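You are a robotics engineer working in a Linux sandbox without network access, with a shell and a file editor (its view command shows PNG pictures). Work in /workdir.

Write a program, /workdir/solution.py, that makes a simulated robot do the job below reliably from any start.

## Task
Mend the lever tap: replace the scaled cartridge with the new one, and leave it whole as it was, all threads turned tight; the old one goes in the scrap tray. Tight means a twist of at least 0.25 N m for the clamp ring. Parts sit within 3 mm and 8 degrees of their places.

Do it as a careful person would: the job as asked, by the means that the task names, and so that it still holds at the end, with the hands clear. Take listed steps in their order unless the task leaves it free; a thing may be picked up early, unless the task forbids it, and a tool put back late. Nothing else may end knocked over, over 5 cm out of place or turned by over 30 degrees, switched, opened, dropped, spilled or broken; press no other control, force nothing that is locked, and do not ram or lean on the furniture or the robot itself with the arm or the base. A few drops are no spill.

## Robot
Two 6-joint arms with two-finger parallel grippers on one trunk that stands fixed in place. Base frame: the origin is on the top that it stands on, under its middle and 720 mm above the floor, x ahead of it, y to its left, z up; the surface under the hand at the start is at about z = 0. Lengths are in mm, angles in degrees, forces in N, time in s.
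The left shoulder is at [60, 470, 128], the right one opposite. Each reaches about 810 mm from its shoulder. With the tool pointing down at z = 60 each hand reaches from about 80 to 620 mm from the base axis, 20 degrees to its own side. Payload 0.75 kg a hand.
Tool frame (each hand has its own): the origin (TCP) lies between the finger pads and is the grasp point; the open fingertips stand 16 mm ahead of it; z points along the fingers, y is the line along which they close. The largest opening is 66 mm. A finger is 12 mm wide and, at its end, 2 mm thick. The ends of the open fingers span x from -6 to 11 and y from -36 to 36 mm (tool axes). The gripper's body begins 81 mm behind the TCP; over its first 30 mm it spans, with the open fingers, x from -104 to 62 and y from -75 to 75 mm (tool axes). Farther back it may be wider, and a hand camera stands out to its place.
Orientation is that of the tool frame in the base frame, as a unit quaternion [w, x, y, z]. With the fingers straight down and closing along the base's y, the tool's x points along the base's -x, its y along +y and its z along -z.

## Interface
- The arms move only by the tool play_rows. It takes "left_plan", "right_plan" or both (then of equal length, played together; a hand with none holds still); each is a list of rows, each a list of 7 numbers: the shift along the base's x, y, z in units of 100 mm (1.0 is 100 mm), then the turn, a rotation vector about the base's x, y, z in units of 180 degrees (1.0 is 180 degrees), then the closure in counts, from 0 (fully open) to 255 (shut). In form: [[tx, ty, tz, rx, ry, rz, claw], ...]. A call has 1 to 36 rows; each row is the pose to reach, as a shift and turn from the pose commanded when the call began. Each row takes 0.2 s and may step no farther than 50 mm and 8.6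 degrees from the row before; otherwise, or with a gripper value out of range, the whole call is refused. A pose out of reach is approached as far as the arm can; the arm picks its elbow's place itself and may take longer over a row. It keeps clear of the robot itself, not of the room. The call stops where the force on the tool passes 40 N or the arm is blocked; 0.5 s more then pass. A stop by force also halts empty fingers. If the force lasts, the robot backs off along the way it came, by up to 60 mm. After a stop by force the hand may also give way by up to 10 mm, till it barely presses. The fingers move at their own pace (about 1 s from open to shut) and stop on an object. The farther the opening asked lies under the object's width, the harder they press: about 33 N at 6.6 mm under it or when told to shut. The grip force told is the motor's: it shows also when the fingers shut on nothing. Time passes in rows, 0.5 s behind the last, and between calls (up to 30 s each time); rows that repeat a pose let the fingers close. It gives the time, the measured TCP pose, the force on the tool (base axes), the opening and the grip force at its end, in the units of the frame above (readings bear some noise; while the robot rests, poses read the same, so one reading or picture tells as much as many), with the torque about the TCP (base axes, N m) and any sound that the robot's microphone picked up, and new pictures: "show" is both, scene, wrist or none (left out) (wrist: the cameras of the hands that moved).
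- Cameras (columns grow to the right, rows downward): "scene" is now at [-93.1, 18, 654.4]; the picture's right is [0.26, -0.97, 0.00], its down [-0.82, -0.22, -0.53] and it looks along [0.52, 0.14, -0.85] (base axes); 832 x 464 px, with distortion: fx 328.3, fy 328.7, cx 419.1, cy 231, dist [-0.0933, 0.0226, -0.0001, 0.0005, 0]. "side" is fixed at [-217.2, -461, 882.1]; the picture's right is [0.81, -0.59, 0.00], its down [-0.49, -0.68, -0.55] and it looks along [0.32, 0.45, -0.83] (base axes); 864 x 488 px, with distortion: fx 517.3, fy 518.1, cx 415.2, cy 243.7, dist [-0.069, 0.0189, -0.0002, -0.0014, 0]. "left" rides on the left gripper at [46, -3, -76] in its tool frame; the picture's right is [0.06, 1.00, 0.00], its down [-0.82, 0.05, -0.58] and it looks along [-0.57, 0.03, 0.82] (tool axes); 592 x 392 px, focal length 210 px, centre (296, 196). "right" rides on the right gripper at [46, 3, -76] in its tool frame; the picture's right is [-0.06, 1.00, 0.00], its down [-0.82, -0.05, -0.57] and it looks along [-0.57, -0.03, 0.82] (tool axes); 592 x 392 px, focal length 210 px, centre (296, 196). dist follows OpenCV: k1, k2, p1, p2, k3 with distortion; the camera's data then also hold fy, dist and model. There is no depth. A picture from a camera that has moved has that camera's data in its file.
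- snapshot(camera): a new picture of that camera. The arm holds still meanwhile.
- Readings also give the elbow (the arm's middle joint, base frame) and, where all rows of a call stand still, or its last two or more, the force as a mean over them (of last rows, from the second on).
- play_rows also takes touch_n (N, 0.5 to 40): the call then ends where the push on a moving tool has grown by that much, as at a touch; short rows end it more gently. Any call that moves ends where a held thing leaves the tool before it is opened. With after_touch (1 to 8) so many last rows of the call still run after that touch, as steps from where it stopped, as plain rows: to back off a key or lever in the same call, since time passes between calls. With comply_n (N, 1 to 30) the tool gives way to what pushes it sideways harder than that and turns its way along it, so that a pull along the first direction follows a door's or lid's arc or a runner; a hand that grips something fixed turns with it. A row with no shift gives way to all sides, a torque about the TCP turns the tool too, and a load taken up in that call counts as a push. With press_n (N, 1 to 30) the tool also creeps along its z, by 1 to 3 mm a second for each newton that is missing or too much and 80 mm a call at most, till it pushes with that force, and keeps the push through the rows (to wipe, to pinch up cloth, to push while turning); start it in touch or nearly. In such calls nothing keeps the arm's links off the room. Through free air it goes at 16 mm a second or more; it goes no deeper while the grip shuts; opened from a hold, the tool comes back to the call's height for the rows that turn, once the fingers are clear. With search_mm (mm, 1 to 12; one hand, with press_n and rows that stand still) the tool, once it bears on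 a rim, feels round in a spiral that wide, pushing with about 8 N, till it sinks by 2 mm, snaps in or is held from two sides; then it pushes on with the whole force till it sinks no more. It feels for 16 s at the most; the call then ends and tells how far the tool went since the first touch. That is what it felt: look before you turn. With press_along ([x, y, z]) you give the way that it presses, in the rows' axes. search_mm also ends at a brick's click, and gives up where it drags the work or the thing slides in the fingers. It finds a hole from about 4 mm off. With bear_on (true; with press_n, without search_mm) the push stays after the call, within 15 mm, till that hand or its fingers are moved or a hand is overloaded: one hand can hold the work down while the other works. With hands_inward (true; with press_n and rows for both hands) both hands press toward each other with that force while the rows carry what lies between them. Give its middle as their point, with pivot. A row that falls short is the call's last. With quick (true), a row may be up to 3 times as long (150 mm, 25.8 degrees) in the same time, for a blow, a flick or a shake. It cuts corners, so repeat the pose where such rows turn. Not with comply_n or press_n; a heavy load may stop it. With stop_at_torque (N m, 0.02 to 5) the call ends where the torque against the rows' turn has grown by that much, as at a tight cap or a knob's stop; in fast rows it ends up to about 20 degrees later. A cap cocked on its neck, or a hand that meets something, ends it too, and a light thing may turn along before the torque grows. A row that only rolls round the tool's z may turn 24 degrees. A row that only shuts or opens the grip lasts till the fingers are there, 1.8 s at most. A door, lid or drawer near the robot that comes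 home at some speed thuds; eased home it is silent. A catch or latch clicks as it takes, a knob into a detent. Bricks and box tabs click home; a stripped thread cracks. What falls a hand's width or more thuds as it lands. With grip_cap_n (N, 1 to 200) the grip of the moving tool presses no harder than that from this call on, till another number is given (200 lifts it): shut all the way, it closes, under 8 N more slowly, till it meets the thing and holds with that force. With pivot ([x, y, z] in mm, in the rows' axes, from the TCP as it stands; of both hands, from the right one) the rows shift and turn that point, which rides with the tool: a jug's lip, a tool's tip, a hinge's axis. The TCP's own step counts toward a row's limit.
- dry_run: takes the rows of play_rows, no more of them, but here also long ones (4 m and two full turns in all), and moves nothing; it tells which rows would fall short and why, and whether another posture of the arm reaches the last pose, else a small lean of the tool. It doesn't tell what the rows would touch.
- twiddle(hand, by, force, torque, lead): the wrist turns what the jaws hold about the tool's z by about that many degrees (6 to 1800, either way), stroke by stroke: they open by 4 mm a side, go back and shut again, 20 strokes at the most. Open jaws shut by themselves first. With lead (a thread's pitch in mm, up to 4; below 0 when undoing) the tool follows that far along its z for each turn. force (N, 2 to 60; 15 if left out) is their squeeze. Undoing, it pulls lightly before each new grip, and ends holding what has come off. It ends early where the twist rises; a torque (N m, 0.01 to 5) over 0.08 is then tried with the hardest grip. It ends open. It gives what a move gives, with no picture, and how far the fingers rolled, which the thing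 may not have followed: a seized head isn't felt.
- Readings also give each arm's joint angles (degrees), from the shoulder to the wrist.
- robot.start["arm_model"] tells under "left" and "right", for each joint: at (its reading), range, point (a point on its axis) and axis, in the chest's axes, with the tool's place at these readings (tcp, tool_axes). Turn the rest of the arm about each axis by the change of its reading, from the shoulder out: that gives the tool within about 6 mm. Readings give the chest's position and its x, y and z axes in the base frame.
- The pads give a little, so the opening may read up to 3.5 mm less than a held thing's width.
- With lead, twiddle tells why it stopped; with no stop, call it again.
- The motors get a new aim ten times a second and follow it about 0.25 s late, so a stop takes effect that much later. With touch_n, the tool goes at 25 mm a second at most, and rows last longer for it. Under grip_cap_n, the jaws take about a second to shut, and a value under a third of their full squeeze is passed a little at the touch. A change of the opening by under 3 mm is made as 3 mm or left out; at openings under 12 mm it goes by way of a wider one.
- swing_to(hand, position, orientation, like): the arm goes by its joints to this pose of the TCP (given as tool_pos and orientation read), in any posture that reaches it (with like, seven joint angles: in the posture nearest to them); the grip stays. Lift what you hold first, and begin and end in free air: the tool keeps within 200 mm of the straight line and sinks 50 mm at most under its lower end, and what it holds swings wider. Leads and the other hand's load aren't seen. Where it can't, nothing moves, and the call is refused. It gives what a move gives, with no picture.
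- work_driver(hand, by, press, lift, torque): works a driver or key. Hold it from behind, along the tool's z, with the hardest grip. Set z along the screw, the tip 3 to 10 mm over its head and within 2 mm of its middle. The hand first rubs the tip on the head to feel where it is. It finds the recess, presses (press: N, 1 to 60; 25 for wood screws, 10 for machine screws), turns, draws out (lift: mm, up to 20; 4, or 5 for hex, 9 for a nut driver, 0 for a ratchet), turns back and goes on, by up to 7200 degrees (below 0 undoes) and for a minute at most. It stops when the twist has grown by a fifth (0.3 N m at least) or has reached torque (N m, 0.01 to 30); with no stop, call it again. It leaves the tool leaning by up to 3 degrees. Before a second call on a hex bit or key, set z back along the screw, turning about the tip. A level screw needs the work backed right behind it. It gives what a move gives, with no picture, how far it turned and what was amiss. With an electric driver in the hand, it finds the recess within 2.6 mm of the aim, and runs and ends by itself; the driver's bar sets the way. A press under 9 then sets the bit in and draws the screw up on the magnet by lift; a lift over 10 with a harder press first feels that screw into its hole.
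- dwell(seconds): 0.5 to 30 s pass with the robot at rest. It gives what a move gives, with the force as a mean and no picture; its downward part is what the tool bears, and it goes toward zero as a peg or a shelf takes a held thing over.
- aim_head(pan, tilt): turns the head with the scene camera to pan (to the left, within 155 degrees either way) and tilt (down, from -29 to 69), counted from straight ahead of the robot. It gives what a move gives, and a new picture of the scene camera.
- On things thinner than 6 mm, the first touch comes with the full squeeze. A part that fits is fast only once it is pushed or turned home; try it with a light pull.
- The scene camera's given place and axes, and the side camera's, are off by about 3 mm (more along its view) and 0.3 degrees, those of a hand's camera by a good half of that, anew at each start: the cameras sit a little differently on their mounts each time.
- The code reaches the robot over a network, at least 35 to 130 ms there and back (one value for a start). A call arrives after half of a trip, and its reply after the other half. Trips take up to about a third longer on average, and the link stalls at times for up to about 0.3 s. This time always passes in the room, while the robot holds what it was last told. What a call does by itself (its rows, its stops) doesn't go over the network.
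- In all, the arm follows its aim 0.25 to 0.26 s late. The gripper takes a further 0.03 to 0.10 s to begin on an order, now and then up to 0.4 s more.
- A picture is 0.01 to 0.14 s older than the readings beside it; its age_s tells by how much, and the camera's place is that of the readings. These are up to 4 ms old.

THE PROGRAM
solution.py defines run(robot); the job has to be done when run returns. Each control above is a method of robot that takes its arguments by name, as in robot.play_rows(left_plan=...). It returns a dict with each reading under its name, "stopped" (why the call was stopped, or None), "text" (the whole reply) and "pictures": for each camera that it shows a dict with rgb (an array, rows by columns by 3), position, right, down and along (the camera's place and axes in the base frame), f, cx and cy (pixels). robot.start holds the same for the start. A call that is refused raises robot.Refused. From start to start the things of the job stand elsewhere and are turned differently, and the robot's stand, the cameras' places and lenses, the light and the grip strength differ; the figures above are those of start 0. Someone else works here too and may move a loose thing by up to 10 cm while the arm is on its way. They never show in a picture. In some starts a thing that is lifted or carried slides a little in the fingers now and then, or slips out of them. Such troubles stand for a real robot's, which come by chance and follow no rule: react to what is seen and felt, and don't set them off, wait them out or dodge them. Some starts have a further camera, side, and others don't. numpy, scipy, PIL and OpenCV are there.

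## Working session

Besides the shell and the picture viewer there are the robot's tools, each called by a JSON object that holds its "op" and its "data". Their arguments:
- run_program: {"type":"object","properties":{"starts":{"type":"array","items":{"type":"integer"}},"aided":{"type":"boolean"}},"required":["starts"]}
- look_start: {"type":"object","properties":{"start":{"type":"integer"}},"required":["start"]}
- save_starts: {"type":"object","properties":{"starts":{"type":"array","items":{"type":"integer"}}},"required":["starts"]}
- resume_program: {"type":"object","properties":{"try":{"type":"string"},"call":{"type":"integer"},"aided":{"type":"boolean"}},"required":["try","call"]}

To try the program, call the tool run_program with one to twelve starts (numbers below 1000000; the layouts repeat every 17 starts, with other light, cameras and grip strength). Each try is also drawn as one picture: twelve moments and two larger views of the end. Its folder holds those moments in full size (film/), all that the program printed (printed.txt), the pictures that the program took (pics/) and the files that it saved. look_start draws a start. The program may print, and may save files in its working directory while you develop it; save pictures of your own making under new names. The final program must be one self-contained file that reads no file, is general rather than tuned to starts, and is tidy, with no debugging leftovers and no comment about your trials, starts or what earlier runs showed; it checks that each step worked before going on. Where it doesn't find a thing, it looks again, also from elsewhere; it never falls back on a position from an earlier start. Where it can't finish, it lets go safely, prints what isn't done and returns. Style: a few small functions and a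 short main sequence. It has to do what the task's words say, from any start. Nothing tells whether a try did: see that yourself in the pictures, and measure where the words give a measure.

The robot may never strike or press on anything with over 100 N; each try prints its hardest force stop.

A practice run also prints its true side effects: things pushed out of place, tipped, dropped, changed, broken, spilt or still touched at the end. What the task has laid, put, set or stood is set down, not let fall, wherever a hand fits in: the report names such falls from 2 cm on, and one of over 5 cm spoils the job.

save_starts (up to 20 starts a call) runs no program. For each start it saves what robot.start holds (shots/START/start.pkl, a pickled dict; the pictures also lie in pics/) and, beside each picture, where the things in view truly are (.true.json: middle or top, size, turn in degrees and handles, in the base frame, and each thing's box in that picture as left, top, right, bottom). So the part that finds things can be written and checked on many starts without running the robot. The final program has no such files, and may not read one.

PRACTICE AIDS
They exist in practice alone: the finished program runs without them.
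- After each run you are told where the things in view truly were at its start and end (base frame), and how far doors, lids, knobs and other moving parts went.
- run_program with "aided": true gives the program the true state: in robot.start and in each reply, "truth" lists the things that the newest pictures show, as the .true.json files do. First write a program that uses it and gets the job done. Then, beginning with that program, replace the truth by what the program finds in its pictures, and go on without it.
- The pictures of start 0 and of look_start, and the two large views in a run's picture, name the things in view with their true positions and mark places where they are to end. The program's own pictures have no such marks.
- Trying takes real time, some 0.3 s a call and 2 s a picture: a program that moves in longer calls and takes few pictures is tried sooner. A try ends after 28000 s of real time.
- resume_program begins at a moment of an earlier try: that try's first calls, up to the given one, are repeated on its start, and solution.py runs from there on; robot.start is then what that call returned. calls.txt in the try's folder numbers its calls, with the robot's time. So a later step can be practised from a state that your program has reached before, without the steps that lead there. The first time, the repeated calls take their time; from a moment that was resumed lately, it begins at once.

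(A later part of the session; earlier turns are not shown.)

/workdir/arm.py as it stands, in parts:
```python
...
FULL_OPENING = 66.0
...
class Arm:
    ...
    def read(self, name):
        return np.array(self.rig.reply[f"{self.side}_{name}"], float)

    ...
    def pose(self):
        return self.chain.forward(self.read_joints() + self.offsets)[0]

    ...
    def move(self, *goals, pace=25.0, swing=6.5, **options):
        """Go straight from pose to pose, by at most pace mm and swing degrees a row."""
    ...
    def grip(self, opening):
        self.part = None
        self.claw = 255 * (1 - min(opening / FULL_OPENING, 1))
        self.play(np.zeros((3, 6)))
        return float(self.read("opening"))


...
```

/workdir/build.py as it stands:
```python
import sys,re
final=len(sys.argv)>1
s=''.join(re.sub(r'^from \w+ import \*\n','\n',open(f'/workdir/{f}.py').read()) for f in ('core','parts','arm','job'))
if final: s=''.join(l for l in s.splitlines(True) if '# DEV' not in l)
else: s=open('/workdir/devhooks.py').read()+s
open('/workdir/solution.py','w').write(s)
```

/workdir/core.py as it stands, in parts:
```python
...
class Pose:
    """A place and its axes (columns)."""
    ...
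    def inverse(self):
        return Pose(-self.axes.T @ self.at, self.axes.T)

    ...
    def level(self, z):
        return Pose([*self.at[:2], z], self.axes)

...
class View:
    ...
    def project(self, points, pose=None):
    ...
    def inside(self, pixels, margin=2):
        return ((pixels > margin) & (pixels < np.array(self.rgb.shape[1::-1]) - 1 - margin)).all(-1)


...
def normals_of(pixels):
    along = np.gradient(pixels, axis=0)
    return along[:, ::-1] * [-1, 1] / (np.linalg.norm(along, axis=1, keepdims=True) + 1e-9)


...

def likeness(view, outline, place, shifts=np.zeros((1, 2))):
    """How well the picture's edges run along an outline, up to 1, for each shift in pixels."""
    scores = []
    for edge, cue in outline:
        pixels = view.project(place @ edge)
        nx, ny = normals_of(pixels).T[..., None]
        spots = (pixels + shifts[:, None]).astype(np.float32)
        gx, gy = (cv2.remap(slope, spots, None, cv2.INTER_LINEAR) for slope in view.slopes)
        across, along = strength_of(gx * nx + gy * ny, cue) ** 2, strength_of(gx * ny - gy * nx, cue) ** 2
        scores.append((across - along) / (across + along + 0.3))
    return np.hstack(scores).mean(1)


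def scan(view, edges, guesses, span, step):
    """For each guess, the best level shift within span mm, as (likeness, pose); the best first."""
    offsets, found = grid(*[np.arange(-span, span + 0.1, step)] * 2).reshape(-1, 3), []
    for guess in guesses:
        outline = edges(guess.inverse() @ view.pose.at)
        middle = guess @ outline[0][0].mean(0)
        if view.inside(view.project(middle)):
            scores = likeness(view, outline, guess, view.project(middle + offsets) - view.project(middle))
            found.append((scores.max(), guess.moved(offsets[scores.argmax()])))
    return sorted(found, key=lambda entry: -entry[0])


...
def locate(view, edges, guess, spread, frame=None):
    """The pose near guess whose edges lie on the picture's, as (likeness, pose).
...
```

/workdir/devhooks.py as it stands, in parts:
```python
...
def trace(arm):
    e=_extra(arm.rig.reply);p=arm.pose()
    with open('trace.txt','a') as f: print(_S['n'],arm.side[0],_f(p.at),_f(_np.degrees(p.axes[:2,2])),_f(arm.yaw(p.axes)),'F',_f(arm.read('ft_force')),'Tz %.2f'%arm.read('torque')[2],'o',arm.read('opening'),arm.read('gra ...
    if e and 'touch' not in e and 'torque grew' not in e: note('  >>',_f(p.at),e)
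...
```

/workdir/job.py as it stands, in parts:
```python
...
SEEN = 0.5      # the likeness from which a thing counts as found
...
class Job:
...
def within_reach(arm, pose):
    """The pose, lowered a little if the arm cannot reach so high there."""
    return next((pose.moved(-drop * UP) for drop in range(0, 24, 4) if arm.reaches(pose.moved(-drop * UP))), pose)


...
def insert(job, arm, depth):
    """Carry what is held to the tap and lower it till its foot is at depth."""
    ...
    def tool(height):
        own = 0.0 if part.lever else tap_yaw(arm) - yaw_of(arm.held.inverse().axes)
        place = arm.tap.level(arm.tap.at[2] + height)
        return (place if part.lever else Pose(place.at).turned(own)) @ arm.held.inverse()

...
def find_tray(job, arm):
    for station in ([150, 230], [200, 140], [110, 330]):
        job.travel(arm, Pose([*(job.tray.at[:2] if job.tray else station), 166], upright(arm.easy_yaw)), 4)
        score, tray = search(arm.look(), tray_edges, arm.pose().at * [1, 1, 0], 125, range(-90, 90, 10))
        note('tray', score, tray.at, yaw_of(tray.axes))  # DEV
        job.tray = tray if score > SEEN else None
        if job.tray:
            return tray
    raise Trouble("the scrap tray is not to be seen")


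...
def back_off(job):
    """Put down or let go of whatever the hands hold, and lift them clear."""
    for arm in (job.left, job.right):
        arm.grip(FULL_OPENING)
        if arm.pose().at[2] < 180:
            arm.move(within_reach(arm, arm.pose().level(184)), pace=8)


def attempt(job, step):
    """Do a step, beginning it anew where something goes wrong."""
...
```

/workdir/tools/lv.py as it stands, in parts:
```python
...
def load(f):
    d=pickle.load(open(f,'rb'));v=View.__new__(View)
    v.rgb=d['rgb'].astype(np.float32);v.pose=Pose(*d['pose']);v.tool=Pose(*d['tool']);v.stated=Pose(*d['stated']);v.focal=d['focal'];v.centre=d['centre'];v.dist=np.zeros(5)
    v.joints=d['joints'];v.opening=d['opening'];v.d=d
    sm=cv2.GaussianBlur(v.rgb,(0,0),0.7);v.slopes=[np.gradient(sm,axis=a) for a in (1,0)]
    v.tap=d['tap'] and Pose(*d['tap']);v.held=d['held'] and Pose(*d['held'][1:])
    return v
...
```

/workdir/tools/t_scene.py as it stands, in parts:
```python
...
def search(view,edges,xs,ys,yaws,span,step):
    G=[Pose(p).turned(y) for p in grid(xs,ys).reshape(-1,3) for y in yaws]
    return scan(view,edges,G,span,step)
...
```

View /workdir/tmp/a.png

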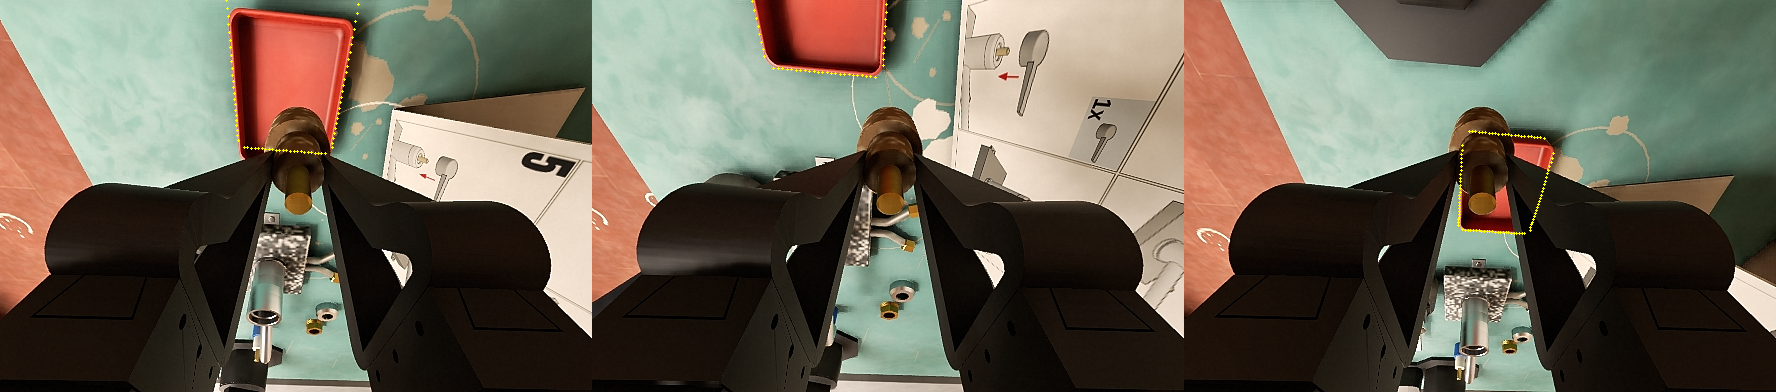

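```bash
cd /workdir && python3 - <<'E'
s=open('core.py').read()
s=s.replace('''def likeness(view, outline, place, shifts=np.zeros((1, 2))):
    """How well the picture's edges run along an outline, up to 1, for each shift in pixels."""
    scores = []
    for edge, cue in outline:
        pixels = view.project(place @ edge)
        nx, ny = normals_of(pixels).T[..., None]
        spots = (pixels + shifts[:, None]).astype(np.float32)
''','''def likeness(view, outline, place, shifts=np.zeros((1, 3))):
    """How well the picture's edges run along an outline, up to 1, for each shift of its place."""
    scores = []
    for edge, cue in outline:
        nx, ny = normals_of(view.project(place @ edge)).T[..., None]
        spots = view.project(place @ edge + shifts[:, None]).astype(np.float32)
''')
s=s.replace('''        outline = edges(guess.inverse() @ view.pose.at)
        middle = guess @ outline[0][0].mean(0)
        if view.inside(view.project(middle)):
            scores = likeness(view, outline, guess, view.project(middle + offsets) - view.project(middle))
''','''        if view.inside(view.project(guess.at), -20):
            scores = likeness(view, edges(guess.inverse() @ view.pose.at), guess, offsets)
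''')
open('core.py','w').write(s)
E
python3 build.py; cd tmp && python3 - <<'E'
import sys,time;sys.path.insert(0,'/workdir/tools')
from lv import *
ims=[]
for n in (149,151,154):
    v=load(f'/workdir/runs/022_start0/v{n}.pkl');t=time.time()
    s,p=search(v,tray_edges,v.tool.at*[1,1,0],125,range(-90,90,10));print(s,p.at,time.time()-t)
    print(locate(v,tray_edges,Pose([141,235,0]),[4,4,.5,.01,.01,4])[0])
E
cat ../tools/t_scene.py
```

```text
0.705233199089478 [142.5 236.5   1.1] 3.9714274406433105
0.7052394911955798
0.42191694317786116 [142.7 236.6   0.2] 3.8941407203674316
0.42188876202220166
0.47716971461844104 [141.5 234.3   0.1] 3.891481876373291
0.47715472994866165
import sys,pickle,json,time;sys.path.insert(0,'/workdir')
from parts import *
np.set_printoptions(precision=1,suppress=True,linewidth=170)
def search(view,edges,xs,ys,yaws,span,step):
    G=[Pose(p).turned(y) for p in grid(xs,ys).reshape(-1,3) for y in yaws]
    return scan(view,edges,G,span,step)
for s in range(17):
    d=pickle.load(open(f'shots/{s}/start.pkl','rb'));v=View(d['pictures']['scene'])
    t={q['name']:q for q in json.load(open(f'shots/{s}/pics/000_scene.true.json'))['things']}
    t.update({q['name']:q for q in json.load(open(f'shots/{s}/pics/000_side.true.json'))['things']})
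    t0=time.time();out=[]
    for name,edges,xs,ys,yaws in (('dome cover',tap_edges,range(100,400,60),range(-180,200,60),range(-30,31,6)),):
        F=search(v,edges,xs,ys,yaws,30,2)
        sc,p=locate(v,edges,F[0][1],[3,3,.1,.01,.01,3])
        other=[f for f in F if apart(f[1].at,p.at)>40][0][0]
        out.append(f"{(p.at-t[name]['centre'])[:2]} {yaw_of(p.axes):.1f} {F[0][0]:.2f} {sc:.2f} /{other:.2f}")
    G=grid(np.arange(-60,380,2),np.arange(-440,440,2),18);r,g,b=np.moveaxis(v.colours(v.project(G)),-1,0)
    m=cv2.boxFilter(((b-g>.2*b+5)&(b-r>.4*b+5)).astype('f4'),-1,(19,19),normalize=False)*4;m=cv2.GaussianBlur(m,(0,0),3);k=np.unravel_index(m.argmax(),m.shape)
    out.append(f"{(G[k]-t['new cartridge']['centre'])[:2]} {m.max():.0f} /{m[apart(G,G[k])>60].max():.0f}")
    print(s,' | '.join(out),'%.1fs'%(time.time()-t0))
```

```bash
cd /workdir && python3 - <<'E'
s=open('job.py').read()
s=s.replace('''    for station in ([150, 230], [200, 140], [110, 330]):''','''    for station in ([140, 240], [170, 190], [140, 290]):''')
s=s.replace('''        job.tray = tray if score > SEEN else None''','''        job.tray = tray if score > 0.45 else None''')
s=s.replace('''    for arm in (job.left, job.right):
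        arm.grip(FULL_OPENING)
        if arm.pose().at[2] < 180:
            arm.move(within_reach(arm, arm.pose().level(184)), pace=8)
''','''    for arm in (job.left, job.right):
        if arm.part:
            return  # DEV
        arm.grip(FULL_OPENING)
        if arm.pose().at[2] < 180:
            arm.move(within_reach(arm, arm.pose().level(184)), pace=8)
''')
open('job.py','w').write(s)
E
python3 build.py
```

```text
(no output)
```

{"op": "run_program", "data": {"starts": [0]}}

```text
start 0: the program ran to its end; ended at 824 s after 406 calls; force stops 0; side effects: none; picture: runs/023_start0/film.png
truly, at the start (base frame, mm): new cartridge middle [101.0, -281.0, 37.0], turned 159.0 degrees; dome cover middle [123.0, -20.0, 113.0], turned -90.0 degrees; tap handle middle [123.0, -57.0, 139.0], turned -90.0 degrees; tap scrap top [138.0, 240.0, 4.0], turned -90.0 degrees; lever tap leaflet middle [383.0, 50.0, 133.0], turned -79.0 degrees; scrap tray middle [138.0, 240.0, 14.0], turned -90.0 degrees
truly, at the end (base frame, mm): new cartridge middle [123.0, -20.0, 104.0], turned 160.0 degrees; clamp ring middle [123.0, -20.0, 106.0], turned 62.0 degrees; dome cover middle [123.0, -20.0, 113.0], turned -90.0 degrees; tap handle middle [122.0, -57.0, 139.0], turned -91.0 degrees; scaled cartridge middle [140.0, 240.0, 41.0], turned -82.0 degrees; tap scrap top [138.0, 240.0, 4.0], turned -90.0 degrees; scrap tray middle [138.0, 240.0, 14.0], turned -90.0 degrees; lever tap leaflet middle [383.0, 50.0, 133.0], turned -79.0 degrees
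crew [-0.5 1.1 122.9] -30.36 [-0.2 -0.2 0.1] 35.2
#286 screw [-0.5 1.4 121.4] -30.82 [-0.3 0.4 0.1] 35.2
#293 screw [0.3 1.0 120.8] -30.73 [-0.3 -0.1 0.1] 35.2
#299 snug [-0.2 -0.1 0.2] -27.40
#300 snug [-0.3 -0.1 0.4] -27.40
#301 snug [0.3 -0.1 0.7] -27.88
#308 inspect clamp ring 0.79 [-0.4 -0.2 0.5] 31.53
#308 == press the dome cover on
#309 yaw dome cover 90.02 20.00
#312 sight dome cover 0.77 [250.3 -186.2 1.4] 0.02
#312 yaw dome cover 90.02 20.00
#314 close dome cover 0.78 [0.8 -0.3 -0.5 0.0 0.0 0.0]
#317 grasp dome cover 47.70 [-0.1 -0.8 -1.2 0.2 -0.1 -0.3]
#321 held dome cover 0.79 [3.4 -0.1 17.6] [-0.6 -0.1 -0.9 -0.2 0.1 -0.0]
#327 entry dome cover [0.3 -0.0 1.0 0.1 -0.0 -0.0]
#328 sink 11.46 10.51 [1.2 4.2 133.1] [0.1 -1.6 3.2]
#329 sink 10.26 5.96 [0.9 4.4 131.9] [0.7 5.2 10.5]
#330 sink 9.56 4.76 [0.8 4.4 131.2] [0.3 4.3 9.9]
#332 sink 0.59 -1.41 [0.5 4.0 122.2] [0.0 -0.4 2.7]
#339 inspect dome cover 0.72 [0.8 -1.1 1.0] 0.08
#345 press 13 [-0.2 5.7 33.5] [1.2 2.1 12.8] 
#346 press 16 [-0.3 5.8 33.5] [0.2 1.2 15.8] 
#347 press 19 [-0.3 5.7 33.5] [1.0 -0.9 18.5] 
#348 press 22 [-0.3 5.6 33.6] [1.1 -0.3 20.7] 
#349 press 25 [-0.3 5.5 33.5] [0.0 -0.4 24.2] 
#350   >> [123.3 -17.2 137.5] heard: snap
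#350 press 28 [-0.4 5.1 32.4] [0.2 -2.1 28.0] heard: snap
#355 inspect dome cover 0.74 [0.1 0.1 -0.2] 0.08
#355 == press the handle on
#356 yaw handle 89.72 20.00
#359 sight handle 0.67 [-0.4 -150.8 -0.7] 0.16
#359 yaw handle 90.16 20.00
#361 close handle 0.62 [0.3 -0.1 -0.8 0.0 0.0 0.4]
#364 grasp handle 41.10 [0.4 -0.5 -0.3 0.2 0.1 0.2]
#369 held handle 0.56 [3.5 -0.3 16.6] [-0.5 -0.3 -1.4 -0.1 -0.3 0.2]
#376 entry handle [-0.5 -0.5 0.7 -0.3 0.2 0.2]
#377 sink 15.24 15.68 [0.1 3.5 155.8] [1.6 4.6 2.1]
#378 sink 11.06 9.74 [0.0 3.7 151.7] [-0.1 2.9 3.0]
#379 sink 8.05 5.56 [0.0 3.7 148.7] [-0.6 0.6 2.2]
#380 sink 4.74 2.55 [0.2 3.7 145.4] [0.5 1.1 2.7]
#381 sink 1.65 -0.76 [-0.0 3.8 142.3] [1.2 0.5 2.1]
#382 sink -0.26 -3.00 [-0.1 3.8 140.4] [1.2 1.4 4.6]
#388 inspect handle 0.68 [-0.1 0.0 -0.9] 0.16
#393 press 13 [1.5 3.9 42.8] [1.4 4.7 14.4] 
#394 press 16 [1.5 3.8 42.8] [0.7 4.0 15.7] 
#395 press 19 [1.5 3.8 42.8] [0.6 1.1 16.4] 
#396 press 22 [1.5 3.7 42.8] [0.1 1.4 20.0] 
#397 press 25 [1.5 3.7 42.8] [0.1 0.1 23.5] 
#398 press 28 [1.6 3.6 42.9] [1.1 -0.5 26.3] 
#399   >> [124.1 -17.8 164.9] heard: snap
#399 press 31 [1.3 3.2 42.0] [-0.6 -5.3 29.6] heard: snap
#405 inspect handle 0.66 [0.2 1.6 0.2] 0.03
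#405 == take the hands away
The tap is mended.
```

```bash
cd /workdir; tail -n +38 runs/023_start0/printed.txt
```

```text
#140 down clamp ring [-0.1 0.4 4.1 -0.2 0.3 0.0]
#143 sight clamp ring 0.92 [229.3 -261.5 1.5] -149.08
#143 == clear the right hand
#144 == sight the tap with the left hand
#154 cal left [2.9 0.0 -2.1] [-0.1 0.4 -0.6 2.1 -1.1 1.3] [124.6 -23.2 0.0] [[0.76, 0.75], [0.71, 0.65], [0.78, 0.65], [0.67, 0.74]]
#154 == scrap the old cartridge
#160 inspect old cartridge 0.86 [0.6 0.3 0.4] -1.51
#165 grasp old cartridge 22.20 [-0.7 0.3 -0.7 0.1 -0.0 -0.1]
#169 tray 0.68 [143.3 236.4 1.0] -1.35
#171 down old cartridge [0.9 -0.7 1.4 0.3 0.0 -0.0]
#175 tray 0.91 [143.3 236.4 1.4] [144.2 236.0 4.0]
#176 == fit the new cartridge
#181 rim 0.73 [0.1 0.0 0.2]
#182 yaw new cartridge 90.00 20.00
#184 sight new cartridge 0.87 [102.3 -281.2 1.9] 0.00
#184 yaw new cartridge 90.00 20.00
#186 close new cartridge 0.86 [0.6 0.1 -0.2 0.0 0.0 0.0]
#191 grasp new cartridge 22.70 [-0.3 -0.7 -1.2 0.0 -0.1 0.1]
#194 held new cartridge 0.75 [2.9 -0.2 54.4] [-1.1 -0.2 -0.6 -0.2 -0.0 0.0]
#204 entry new cartridge [-0.3 0.3 -0.2 -0.1 0.1 0.1]
#205 sink 33.51 33.82 [-1.1 2.2 154.9] [1.1 4.5 2.5]
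#206 sink 27.81 28.01 [-1.1 2.3 149.2] [-1.6 1.6 2.8]
#207 sink 22.52 22.31 [-0.1 3.2 143.9] [0.6 3.6 2.9]
#208 sink 18.01 17.02 [-0.4 3.0 139.4] [0.0 1.2 3.2]
#209 sink 14.33 12.51 [-0.2 3.1 135.7] [0.2 2.6 3.7]
#210 sink 10.60 8.83 [-0.3 3.2 132.0] [-0.2 0.2 3.4]
#211 sink 7.40 5.10 [-0.4 3.2 128.8] [-0.3 1.1 3.5]
#212 sink 4.20 1.90 [0.0 3.1 125.6] [0.3 0.4 2.5]
#213 sink 0.90 -1.30 [-0.2 3.1 122.3] [0.5 1.4 3.5]
#214 sink 0.10 -3.00 [-0.2 3.2 121.5] [0.3 0.4 3.0]
#221 inspect new cartridge 0.84 [0.2 0.2 -0.2] 0.08
#221 == screw the clamp ring tight
#222 yaw clamp ring 90.92 19.97
#224 sight clamp ring 0.94 [228.8 -261.5 1.9] -149.31
#224 yaw clamp ring 90.69 19.98
#226 close clamp ring 0.92 [1.0 -0.1 -0.7 -0.0 0.0 -0.2]
#232 grasp clamp ring 35.20 [-0.2 0.9 0.3 -0.1 0.2 0.1]
#235 held clamp ring 0.70 [0.3 -0.3 26.2] [0.3 -0.3 0.4 -0.0 -0.0 0.0]
#240 entry clamp ring [-0.6 -0.2 -1.0 -0.3 0.1 0.2]
#241 sink 17.69 15.03 [0.2 0.9 144.3] [0.1 0.6 2.5]
#242 sink 14.48 12.19 [0.3 1.1 141.1] [0.0 1.4 1.8]
#243 sink 12.08 8.98 [0.4 1.4 138.7] [0.0 0.0 2.4]
#244 sink 9.57 6.58 [0.7 1.7 136.2] [0.3 0.4 2.4]
#245 sink 6.67 4.07 [0.5 1.2 133.3] [0.7 -0.7 2.6]
#246 sink 4.57 1.17 [0.4 1.3 131.2] [-0.6 -0.4 2.6]
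#247 sink -0.43 -0.93 [0.1 0.7 126.2] [-0.1 1.7 1.9]
#250 screw [-0.5 1.5 125.7] -29.70 [0.0 -0.1 0.2] 35.2
#255 screw [-0.4 1.3 126.8] -29.57 [0.2 0.2 0.1] 35.2
#261 screw [0.6 0.7 126.4] -30.76 [-0.6 0.4 0.1] 35.2
#266 screw [-1.1 1.7 123.3] -30.25 [-0.5 0.3 0.1] 35.4
#273 screw [0.3 1.0 122.7] -30.25 [-0.6 0.2 0.1] 35.2
#279 screw [-0.5 1.1 122.9] -30.36 [-0.2 -0.2 0.1] 35.2
#286 screw [-0.5 1.4 121.4] -30.82 [-0.3 0.4 0.1] 35.2
#293 screw [0.3 1.0 120.8] -30.73 [-0.3 -0.1 0.1] 35.2
#299 snug [-0.2 -0.1 0.2] -27.40
#300 snug [-0.3 -0.1 0.4] -27.40
#301 snug [0.3 -0.1 0.7] -27.88
#308 inspect clamp ring 0.79 [-0.4 -0.2 0.5] 31.53
#308 == press the dome cover on
#309 yaw dome cover 90.02 20.00
#312 sight dome cover 0.77 [250.3 -186.2 1.4] 0.02
#312 yaw dome cover 90.02 20.00
#314 close dome cover 0.78 [0.8 -0.3 -0.5 0.0 0.0 0.0]
#317 grasp dome cover 47.70 [-0.1 -0.8 -1.2 0.2 -0.1 -0.3]
#321 held dome cover 0.79 [3.4 -0.1 17.6] [-0.6 -0.1 -0.9 -0.2 0.1 -0.0]
#327 entry dome cover [0.3 -0.0 1.0 0.1 -0.0 -0.0]
#328 sink 11.46 10.51 [1.2 4.2 133.1] [0.1 -1.6 3.2]
#329 sink 10.26 5.96 [0.9 4.4 131.9] [0.7 5.2 10.5]
#330 sink 9.56 4.76 [0.8 4.4 131.2] [0.3 4.3 9.9]
#332 sink 0.59 -1.41 [0.5 4.0 122.2] [0.0 -0.4 2.7]
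#339 inspect dome cover 0.72 [0.8 -1.1 1.0] 0.08
#345 press 13 [-0.2 5.7 33.5] [1.2 2.1 12.8] 
#346 press 16 [-0.3 5.8 33.5] [0.2 1.2 15.8] 
#347 press 19 [-0.3 5.7 33.5] [1.0 -0.9 18.5] 
#348 press 22 [-0.3 5.6 33.6] [1.1 -0.3 20.7] 
#349 press 25 [-0.3 5.5 33.5] [0.0 -0.4 24.2] 
#350   >> [123.3 -17.2 137.5] heard: snap
#350 press 28 [-0.4 5.1 32.4] [0.2 -2.1 28.0] heard: snap
#355 inspect dome cover 0.74 [0.1 0.1 -0.2] 0.08
#355 == press the handle on
#356 yaw handle 89.72 20.00
#359 sight handle 0.67 [-0.4 -150.8 -0.7] 0.16
#359 yaw handle 90.16 20.00
#361 close handle 0.62 [0.3 -0.1 -0.8 0.0 0.0 0.4]
#364 grasp handle 41.10 [0.4 -0.5 -0.3 0.2 0.1 0.2]
#369 held handle 0.56 [3.5 -0.3 16.6] [-0.5 -0.3 -1.4 -0.1 -0.3 0.2]
#376 entry handle [-0.5 -0.5 0.7 -0.3 0.2 0.2]
#377 sink 15.24 15.68 [0.1 3.5 155.8] [1.6 4.6 2.1]
#378 sink 11.06 9.74 [0.0 3.7 151.7] [-0.1 2.9 3.0]
#379 sink 8.05 5.56 [0.0 3.7 148.7] [-0.6 0.6 2.2]
#380 sink 4.74 2.55 [0.2 3.7 145.4] [0.5 1.1 2.7]
#381 sink 1.65 -0.76 [-0.0 3.8 142.3] [1.2 0.5 2.1]
#382 sink -0.26 -3.00 [-0.1 3.8 140.4] [1.2 1.4 4.6]
#388 inspect handle 0.68 [-0.1 0.0 -0.9] 0.16
#393 press 13 [1.5 3.9 42.8] [1.4 4.7 14.4] 
#394 press 16 [1.5 3.8 42.8] [0.7 4.0 15.7] 
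#395 press 19 [1.5 3.8 42.8] [0.6 1.1 16.4] 
#396 press 22 [1.5 3.7 42.8] [0.1 1.4 20.0] 
#397 press 25 [1.5 3.7 42.8] [0.1 0.1 23.5] 
#398 press 28 [1.6 3.6 42.9] [1.1 -0.5 26.3] 
#399   >> [124.1 -17.8 164.9] heard: snap
#399 press 31 [1.3 3.2 42.0] [-0.6 -5.3 29.6] heard: snap
#405 inspect handle 0.66 [0.2 1.6 0.2] 0.03
#405 == take the hands away
The tap is mended.
```

```bash
cd /workdir; ls -la --time-style=full-iso runs/023_start0 | awk '{print $7,$9}' | sort | awk 'NR%3==0' | head -40; head -5 runs/023_start0/calls.txt; tail -3 runs/023_start0/calls.txt; ls -la --time-style=full-iso runs/022_start0 | awk '{print $7,$9}' | sort | sed -n '1,3p;$p'; sed -n 1,38p runs/023_start0/printed.txt
```

```text
00:00:00.000000000 film.png
20:19:14.489511903 v005.pkl
20:19:31.670285309 v011.pkl
20:21:35.916242214 v038.pkl
20:32:28.599535331 v143.pkl
20:33:02.722337007 v152.pkl
20:33:56.420651166 v169.pkl
20:35:12.177978811 v184.pkl
20:37:26.697135563 v221.pkl
20:38:30.219952716 v235.pkl
20:51:03.323819378 v314.pkl
20:54:49.951429490 v355.pkl
20:55:49.731477947 v369.pkl
20:57:57.682112910 v405.pkl
20:58:54.911344433 film
1 1.2 s aim_head
2 13.9 s play_rows
3 15.0 s play_rows
4 19.6 s play_rows
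5 19.6 s snapshot
404 819.7 s play_rows
405 819.8 s snapshot
406 824.0 s play_rows
 
00:00:00.000000000 calls.txt
00:00:00.000000000 film.png
20:18:14.203255227 ..
#0 == find the tap
#1 survey 0.64 [121.5 -19.3 -0.3] 0.38
#1 == clear the left hand
#2 == sight the tap with the right hand
#11 cal right [0.0 0.4 -2.5] [1.1 0.4 -0.4 -2.3 -0.7 0.6] [122.2 -20.3 0.0] [[0.59, 0.76], [0.53, 0.74], [0.46, 0.74], [0.58, 0.65]]
#11 == pull the handle off
#17 inspect handle 0.64 [0.8 -0.4 -0.9] 0.98
#26 grasp handle 41.40 [0.3 0.6 1.2 0.0 0.1 -0.2]
#27   >> [123.4 -16.9 172.1] heard: pop
#27 pull handle [0.1 -0.7 30.8] 41.4 [0.1 2.0 -5.7]
#28 parking handle [0.0 -150.0 0.0] 26.88
#31 down handle [-0.1 -0.9 0.7 -0.2 0.0 0.4]
#34 sight handle 0.63 [0.0 -151.1 -0.1] -0.28
#34 == pull the dome cover off
#38 inspect dome cover 0.72 [-0.0 -0.4 1.4] 0.08
#42 grasp dome cover 47.70 [0.4 -0.9 -2.2 -0.5 -0.1 -0.1]
#43   >> [123.2 -16.2 173.2] heard: pop
#43 pull dome cover [-0.2 1.9 53.5] 47.7 [-0.1 2.7 -3.9]
#44 parking dome cover [250.0 -190.0 0.0] 25.79
#47 down dome cover [1.0 2.2 -1.5 0.3 -0.3 0.0]
#50 sight dome cover 0.81 [251.0 -186.5 1.0] 0.02
#50 == unscrew the clamp ring
#54 inspect clamp ring 0.68 [-0.2 -0.0 0.2] 59.74
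#61 undo [1.2 -0.4 122.2] [0.2 3.4 -0.1 0.9 0.2 -0.3] 35.2
#67 undo [0.7 0.5 123.5] [0.1 1.6 0.3 0.4 -0.0 0.2] 35.2
#72 undo [1.0 -0.2 123.7] [0.1 3.1 0.1 0.8 0.2 -0.6] 35.2
#79 undo [0.5 0.9 124.2] [-0.0 0.9 -0.1 0.3 0.1 -0.4] 35.2
#85 undo [0.8 0.5 125.4] [0.2 1.8 0.2 0.5 0.2 -0.3] 35.2
#93 undo [1.2 -0.5 123.5] [-0.2 3.1 0.4 0.8 -0.2 -0.4] 35.2
#98 undo [0.9 0.0 126.3] [-0.0 2.5 -0.1 0.7 0.3 -0.2] 35.2
#104 undo [0.4 0.5 123.8] [0.2 1.4 -0.1 0.3 0.1 -0.1] 35.2
#111 undo [0.8 0.6 125.0] [0.1 1.4 0.3 0.3 0.1 -0.3] 35.2
#117 undo [1.1 -0.4 126.3] [-0.7 1.6 2.7 0.0 -0.4 0.1] 35.2
#122 undo [1.1 -0.6 127.2] [-0.0 2.2 2.6 0.6 0.1 0.0] 35.2
#129 undo [0.3 0.2 127.5] [0.1 1.1 1.0 0.2 -0.4 0.2] 35.2
#135 undo [0.8 -0.3 129.8] [-0.5 -0.1 4.8 -0.2 0.2 -0.1] 35.2
#137 parking clamp ring [230.0 -260.0 0.0] 25.27
#140 down clamp ring [-0.1 0.4 4.1 -0.2 0.3 0.0]
```

View /workdir/runs/023_start0/film.png

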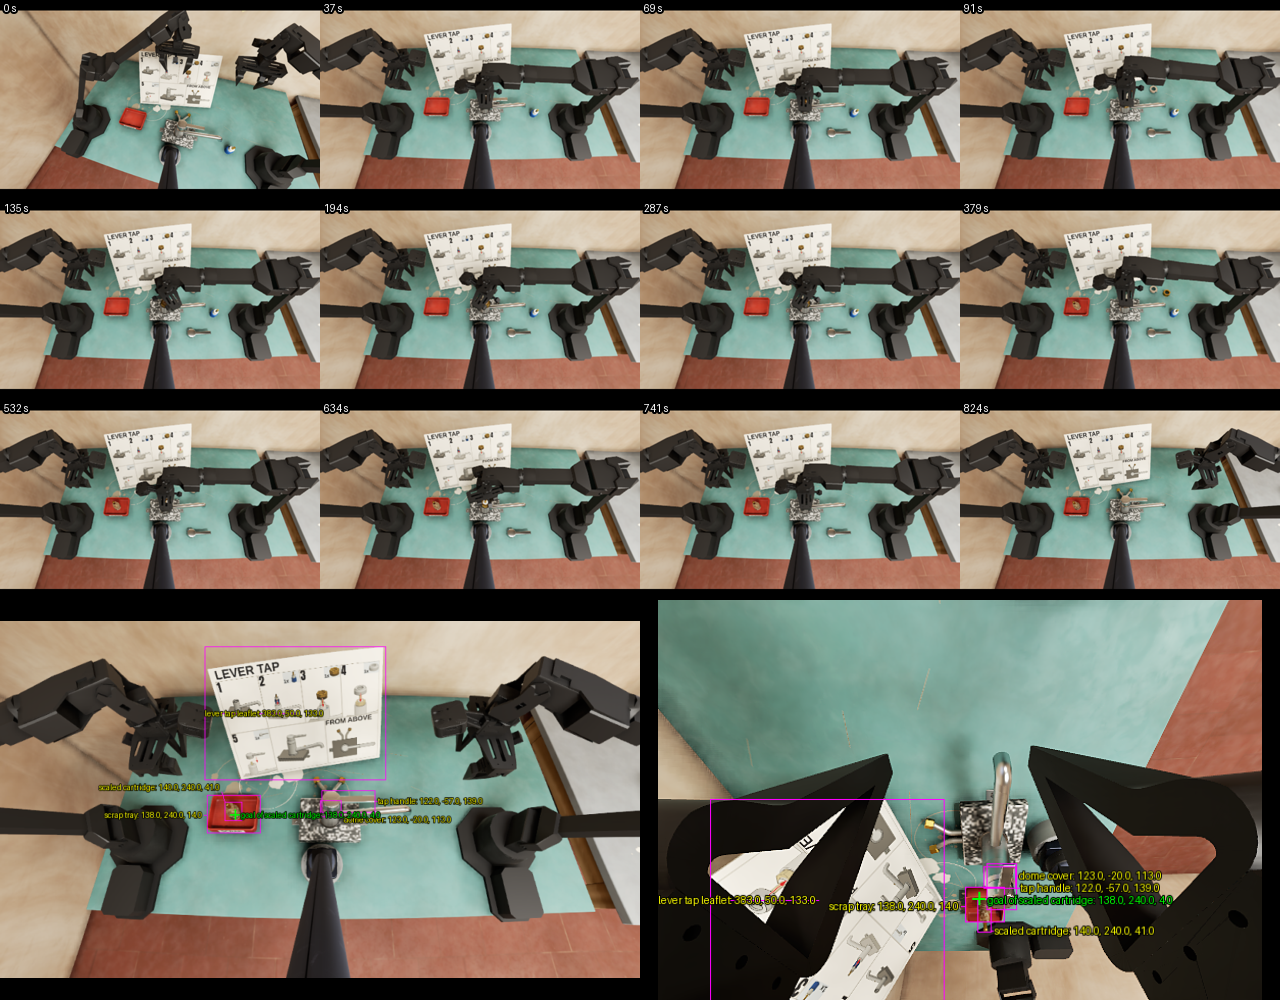

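```bash
cd /workdir && cat > tools/times.py <<'E'
import sys,re,os
d=sys.argv[1]
T={0:0.0}
for l in open(d+'/calls.txt'):
    m=re.match(r'(\d+) ([\d.]+) s',l)
    if m: T[int(m[1])]=float(m[2])
M=[(int(m[1]),m[2]) for l in open(d+'/printed.txt') if (m:=re.match(r'#(\d+) == (.*)',l))]+[(max(T),'')]
for (a,n),(b,_) in zip(M,M[1:]): print(f'{n:36s} calls {b-a:3d}  {T[b]-T[a]:6.1f} s')
E
python3 tools/times.py runs/023_start0; python3 - <<'E'
import re
T={0:0}
for l in open('/workdir/runs/023_start0/calls.txt'):
    m=re.match(r'(\d+) ([\d.]+) s',l);T[int(m[1])]=float(m[2])
for l in open('/workdir/runs/023_start0/trace.txt'):
    n=int(l.split()[0])
    if 11<n<75 or 247<n<262 or 292<n<309: print('%.1f'%(T[n]-T[n-1]),l.rstrip()[:130])
E
```

```text
find the tap                         calls   1     1.2 s
clear the left hand                  calls   1    12.7 s
sight the tap with the right hand    calls   9    11.2 s
pull the handle off                  calls  23    32.2 s
pull the dome cover off              calls  16    28.0 s
unscrew the clamp ring               calls  93   230.3 s
clear the right hand                 calls   1     4.0 s
sight the tap with the left hand     calls  10    13.3 s
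scrap the old cartridge              calls  22    38.2 s
fit the new cartridge                calls  45    59.2 s
screw the clamp ring tight           calls  87   249.8 s
press the dome cover on              calls  47    70.2 s
press the handle on                  calls  50    69.5 s
take the hands away                  calls   1     4.2 s
1.6 12 r [122.0 -16.8 219.5] [2.3 0.4] 81.76 F [-2.0 -10.2 -3.4] Tz -0.07 o 66.0 0.1
1.7 13 r [123.8 -15.5 185.3] [-0.2 0.2] 90.19 F [1.1 8.7 2.7] Tz 0.00 o 66.0 0.0
1.0 14 r [123.6 -16.6 180.9] [0.1 0.0] 89.57 F [1.9 8.7 1.1] Tz 0.09 o 66.0 0.1
1.0 15 r [121.8 -18.0 184.0] [-0.1 -0.4] 90.03 F [-1.1 -6.1 -3.5] Tz -0.10 o 66.0 0.1
0.9 16 r [122.3 -15.1 183.8] [0.1 0.3] 90.20 F [-1.2 -3.3 0.7] Tz -0.09 o 66.0 0.0
1.4 18 r [122.3 -15.1 183.8] [0.3 0.3] 90.37 F [0.0 -4.4 -0.2] Tz -0.09 o 60.9 0.1
0.9 19 r [121.0 -16.1 183.8] [-0.2 0.2] 90.20 F [0.5 5.3 1.2] Tz 0.04 o 60.9 0.1
1.0 20 r [122.7 -16.9 182.3] [-0.1 -0.1] 90.04 F [0.5 5.1 2.7] Tz 0.04 o 60.9 0.0
1.9 21 r [125.0 -17.7 140.3] [-0.0 -0.2] 90.18 F [-0.5 0.5 3.5] Tz -0.01 o 60.9 0.0
1.0 22 r [125.0 -17.1 139.8] [-0.0 -0.1] 89.86 F [1.4 1.9 3.1] Tz 0.14 o 60.9 0.0
1.0 23 r [122.4 -16.2 138.1] [0.2 0.2] 89.72 F [1.5 7.3 2.1] Tz 0.11 o 60.9 0.1
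1.0 24 r [121.7 -18.7 138.2] [-0.1 -0.5] 90.36 F [-1.4 -4.8 -2.9] Tz -0.09 o 60.9 0.0
0.9 25 r [122.8 -15.7 141.3] [-0.2 0.3] 90.18 F [-0.1 -1.1 -1.7] Tz 0.05 o 60.9 0.1
1.6 26 r [123.3 -16.2 141.3] [-0.1 0.0] 89.85 F [-1.2 -2.6 0.5] Tz -0.10 o 41.4 33.0
2.4 27 r [123.4 -16.9 172.1] [-0.1 -0.4] 89.78 F [0.1 2.0 -5.7] Tz 0.06 o 41.4 33.0 heard: pop
5.5 29 r [-0.3 -144.9 41.6] [0.0 0.9] 89.26 F [0.3 0.3 3.3] Tz 0.03 o 41.4 33.0
1.0 30 r [-0.2 -145.7 33.9] [0.2 0.4] 89.30 F [-1.5 0.4 0.6] Tz -0.08 o 41.4 32.5
2.6 31 r [-0.0 -146.9 18.7] [-0.0 -0.2] 89.46 F [0.9 -3.7 -0.1] Tz -0.02 o 41.4 33.3 stopped in row 10 (right hand): touch
1.5 32 r [0.4 -146.9 18.7] [0.0 -0.2] 89.14 F [0.7 -0.7 0.3] Tz 0.02 o 60.3 0.1
2.2 33 r [0.2 -147.2 65.0] [0.1 -0.3] 89.17 F [-0.8 0.3 -5.6] Tz -0.01 o 60.3 0.0
1.4 35 r [0.1 -147.4 66.0] [-0.1 -0.4] 89.16 F [-0.3 0.1 -5.5] Tz -0.05 o 66.0 0.1
4.8 36 r [124.2 -15.2 166.0] [-0.1 0.3] 89.85 F [0.7 0.3 3.0] Tz 0.09 o 66.0 0.0
1.0 37 r [122.6 -17.1 166.0] [0.1 -0.3] 90.16 F [1.2 1.8 -2.9] Tz 0.00 o 66.0 0.0
1.2 39 r [122.5 -17.1 166.3] [0.1 -0.3] 90.16 F [0.7 1.9 -2.6] Tz -0.01 o 66.0 0.2
1.9 40 r [122.5 -17.1 124.3] [0.1 0.3] 90.15 F [0.1 1.4 2.7] Tz -0.05 o 66.0 0.2
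1.0 41 r [122.6 -17.2 121.5] [0.1 -0.1] 90.15 F [0.2 -3.3 2.4] Tz -0.04 o 66.0 0.0
1.5 42 r [123.4 -18.1 119.8] [0.1 -0.5] 89.99 F [-1.5 -5.7 0.1] Tz 0.02 o 47.7 32.8
3.0 43 r [123.2 -16.2 173.2] [-0.1 -0.7] 90.08 F [-0.1 2.7 -3.9] Tz 0.02 o 47.7 32.8 heard: pop
5.2 45 r [249.8 -187.1 39.0] [0.0 0.9] 90.23 F [1.2 0.7 2.5] Tz 0.02 o 47.7 33.2
1.0 46 r [249.2 -186.9 33.6] [-0.2 -0.1] 89.75 F [-3.6 -6.8 -0.3] Tz 0.08 o 47.7 33.4
2.9 47 r [251.0 -183.8 17.0] [0.3 0.3] 90.02 F [0.5 2.3 1.3] Tz -0.07 o 47.7 32.9 stopped in row 12 (right hand): touch
1.4 48 r [250.8 -183.7 17.0] [0.1 0.3] 89.85 F [1.1 2.1 -0.2] Tz -0.06 o 65.8 0.2
1.5 49 r [251.8 -183.4 49.6] [0.4 0.4] 89.66 F [0.7 0.3 -5.3] Tz -0.01 o 65.8 0.1
1.2 51 r [251.9 -183.2 49.9] [0.4 0.4] 89.66 F [0.1 0.0 -5.2] Tz 0.03 o 65.8 0.0
4.9 52 r [124.4 -20.3 170.4] [0.0 0.3] 90.00 F [1.3 0.9 3.3] Tz 0.08 o 65.8 0.0
1.0 53 r [123.5 -21.1 169.0] [0.0 -0.1] 90.00 F [1.2 0.1 2.6] Tz 0.08 o 65.8 0.1
5.8 55 r [121.3 -21.5 168.5] [-0.0 -0.4] -59.93 F [-0.1 -4.3 -3.5] Tz 0.09 o 65.8 0.1
1.4 56 r [121.8 -21.1 168.7] [0.0 -0.3] -60.28 F [0.4 -0.2 -1.3] Tz 0.10 o 53.9 0.1
3.4 57 r [122.2 -19.0 123.4] [-0.1 0.1] -60.12 F [-1.2 0.6 3.7] Tz -0.07 o 53.9 0.0
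1.0 58 r [122.8 -21.1 120.0] [0.1 -0.1] -60.09 F [1.7 11.9 0.1] Tz 0.08 o 53.9 0.0
0.9 59 r [122.9 -22.2 121.9] [-0.0 -0.5] -60.37 F [0.0 0.4 -3.9] Tz 0.09 o 53.9 0.1
1.6 60 r [124.3 -21.6 122.2] [0.1 -0.3] -60.78 F [1.1 4.0 0.0] Tz -0.03 o 35.2 33.0
5.4 61 r [124.5 -18.2 122.6] [-0.2 0.9] 59.40 F [-1.3 3.2 -16.7] Tz -0.17 o 35.2 32.1
1.8 62 r [124.0 -18.1 122.6] [-0.4 0.9] 59.40 F [-0.3 0.3 -0.5] Tz -0.01 o 54.1 0.0
4.8 63 r [121.4 -23.9 126.5] [-1.0 0.3] -59.71 F [1.1 10.0 0.0] Tz 0.06 o 54.1 0.0
1.1 64 r [124.6 -22.6 126.1] [-0.1 0.1] -60.38 F [-0.1 -9.0 -1.7] Tz 0.04 o 54.1 0.0
1.0 65 r [122.6 -21.3 123.9] [-0.1 0.1] -60.37 F [-1.0 -7.9 -0.6] Tz 0.12 o 54.1 0.1
1.6 66 r [123.7 -20.6 123.4] [0.3 0.1] -60.37 F [-1.7 -9.9 0.1] Tz 0.03 o 35.2 33.3
5.3 67 r [123.8 -19.1 124.2] [0.0 0.4] 59.94 F [-0.1 -1.3 -16.3] Tz -0.19 o 35.2 32.9
1.8 68 r [123.4 -19.0 124.2] [-0.0 0.5] 59.95 F [0.5 0.5 -0.2] Tz 0.02 o 54.1 0.0
4.8 69 r [120.0 -22.6 128.7] [-0.9 0.1] -59.89 F [0.9 8.0 2.0] Tz 0.10 o 54.1 0.0
1.1 70 r [123.6 -22.0 123.7] [0.2 0.1] -60.52 F [-0.7 -4.3 0.5] Tz 0.08 o 54.1 0.0
1.6 71 r [124.0 -21.4 123.7] [0.3 0.2] -60.52 F [-0.4 -4.1 -0.4] Tz 0.02 o 35.2 33.2
5.4 72 r [124.2 -18.3 124.3] [-0.2 0.8] 59.13 F [1.1 9.3 -11.7] Tz -0.17 o 35.2 33.0
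2.0 73 r [123.8 -18.2 124.3] [-0.2 0.9] 59.13 F [-0.9 -0.2 0.2] Tz -0.02 o 54.1 0.1
4.7 74 r [120.4 -25.1 127.8] [-1.1 -0.2] -59.37 F [1.6 10.1 0.9] Tz 0.11 o 54.1 0.1
1.0 248 r [123.4 -20.2 126.8] [0.2 0.0] 90.30 F [-0.3 1.0 3.7] Tz -0.04 o 35.2 32.1
7.8 249 r [122.9 -20.0 126.5] [0.4 -0.0] 21.70 F [-0.9 -0.3 1.1] Tz 0.17 o 35.2 33.3
6.0 250 r [122.8 -19.4 126.3] [0.1 -0.4] -29.70 F [-1.2 -8.4 -4.9] Tz 0.19 o 35.2 32.7
1.3 251 r [123.3 -19.8 126.6] [0.2 -0.5] -30.29 F [-0.1 -4.0 -0.3] Tz 0.06 o 54.1 0.2
4.8 252 r [123.1 -20.4 127.9] [-0.6 -0.5] 90.42 F [-0.2 -1.0 0.2] Tz -0.12 o 54.1 0.0
1.5 253 r [123.6 -19.9 127.9] [-0.7 -0.4] 90.50 F [-1.1 -3.5 0.2] Tz -0.04 o 35.2 33.0
7.8 254 r [123.2 -19.8 127.6] [-0.6 -0.2] 21.67 F [0.8 -0.8 -1.2] Tz 0.11 o 35.2 33.3
6.0 255 r [122.9 -19.6 127.4] [0.1 -0.4] -29.57 F [-0.5 -11.1 -4.6] Tz 0.11 o 35.2 33.1
2.2 256 r [122.7 -19.2 127.6] [0.0 -0.2] -29.71 F [1.5 4.5 2.5] Tz 0.01 o 54.1 0.0
4.8 257 r [122.9 -20.8 124.6] [-0.3 -0.2] 90.95 F [0.1 1.1 -0.2] Tz -0.06 o 54.1 0.0
0.9 258 r [123.3 -19.3 126.1] [-0.1 0.0] 90.13 F [-0.2 -5.9 -3.2] Tz 0.10 o 54.1 0.0
1.6 259 r [123.1 -18.9 127.5] [0.1 0.1] 89.96 F [-1.4 -5.0 0.3] Tz -0.07 o 35.2 32.6
7.8 260 r [124.0 -19.5 127.3] [0.3 -0.3] 21.68 F [-1.0 -6.3 2.2] Tz 0.15 o 35.2 32.5
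6.0 261 r [124.0 -20.2 127.0] [0.2 -0.5] -30.76 F [0.4 -2.1 4.5] Tz 0.14 o 35.2 32.8
7.6 293 r [123.6 -20.0 121.4] [0.0 -0.6] -30.73 F [1.2 -1.5 -0.3] Tz 0.14 o 35.2 33.0
1.5 294 r [123.0 -19.1 121.4] [-0.1 -0.3] -30.98 F [0.1 -1.3 -1.0] Tz 0.10 o 54.1 0.1
4.8 295 r [123.9 -20.2 122.4] [-0.5 -0.4] 89.25 F [0.0 4.6 0.9] Tz -0.05 o 54.1 0.0
1.6 296 r [123.4 -20.1 122.3] [-0.4 -0.2] 89.50 F [0.5 10.2 3.6] Tz -0.08 o 35.2 33.1
7.8 297 r [123.0 -19.8 121.9] [-0.3 -0.1] 20.55 F [1.1 1.7 -5.3] Tz 0.13 o 35.2 33.4
6.7 298 r [122.9 -19.6 121.8] [0.5 -0.1] -27.40 F [0.3 1.7 2.2] Tz -0.13 o 35.2 32.6 stopped in row 26 (right hand): the torque grew b
0.9 299 r [122.9 -19.6 121.8] [0.5 -0.1] -27.40 F [-0.8 1.4 2.2] Tz 0.17 o 35.2 32.5
1.0 300 r [122.9 -19.6 121.8] [0.5 -0.1] -27.40 F [0.8 1.3 1.9] Tz 0.44 o 35.2 33.2
1.0 301 r [122.9 -19.6 121.7] [0.5 -0.2] -27.88 F [-0.2 -8.1 0.2] Tz 0.70 o 35.2 33.1
1.4 302 r [123.1 -19.7 121.8] [0.6 -0.3] -29.30 F [-0.1 -2.2 0.0] Tz 0.07 o 55.2 0.0
1.9 303 r [123.1 -20.0 161.4] [0.4 -1.1] -29.36 F [1.4 1.6 -3.8] Tz 0.08 o 55.2 0.0
1.4 304 r [123.2 -19.7 163.7] [0.5 -1.0] -29.37 F [-0.6 0.0 -4.1] Tz -0.09 o 66.0 0.0
6.4 305 r [125.0 -21.3 173.4] [-0.5 -0.4] 90.11 F [1.0 1.8 3.0] Tz 0.00 o 66.0 0.1
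1.0 306 r [123.6 -21.0 167.5] [-0.2 -0.2] 90.17 F [2.8 10.7 2.1] Tz 0.13 o 66.0 0.0
0.9 307 r [123.3 -21.7 167.6] [-0.1 -0.4] 90.16 F [1.7 3.5 -2.6] Tz 0.09 o 66.0 0.2
```

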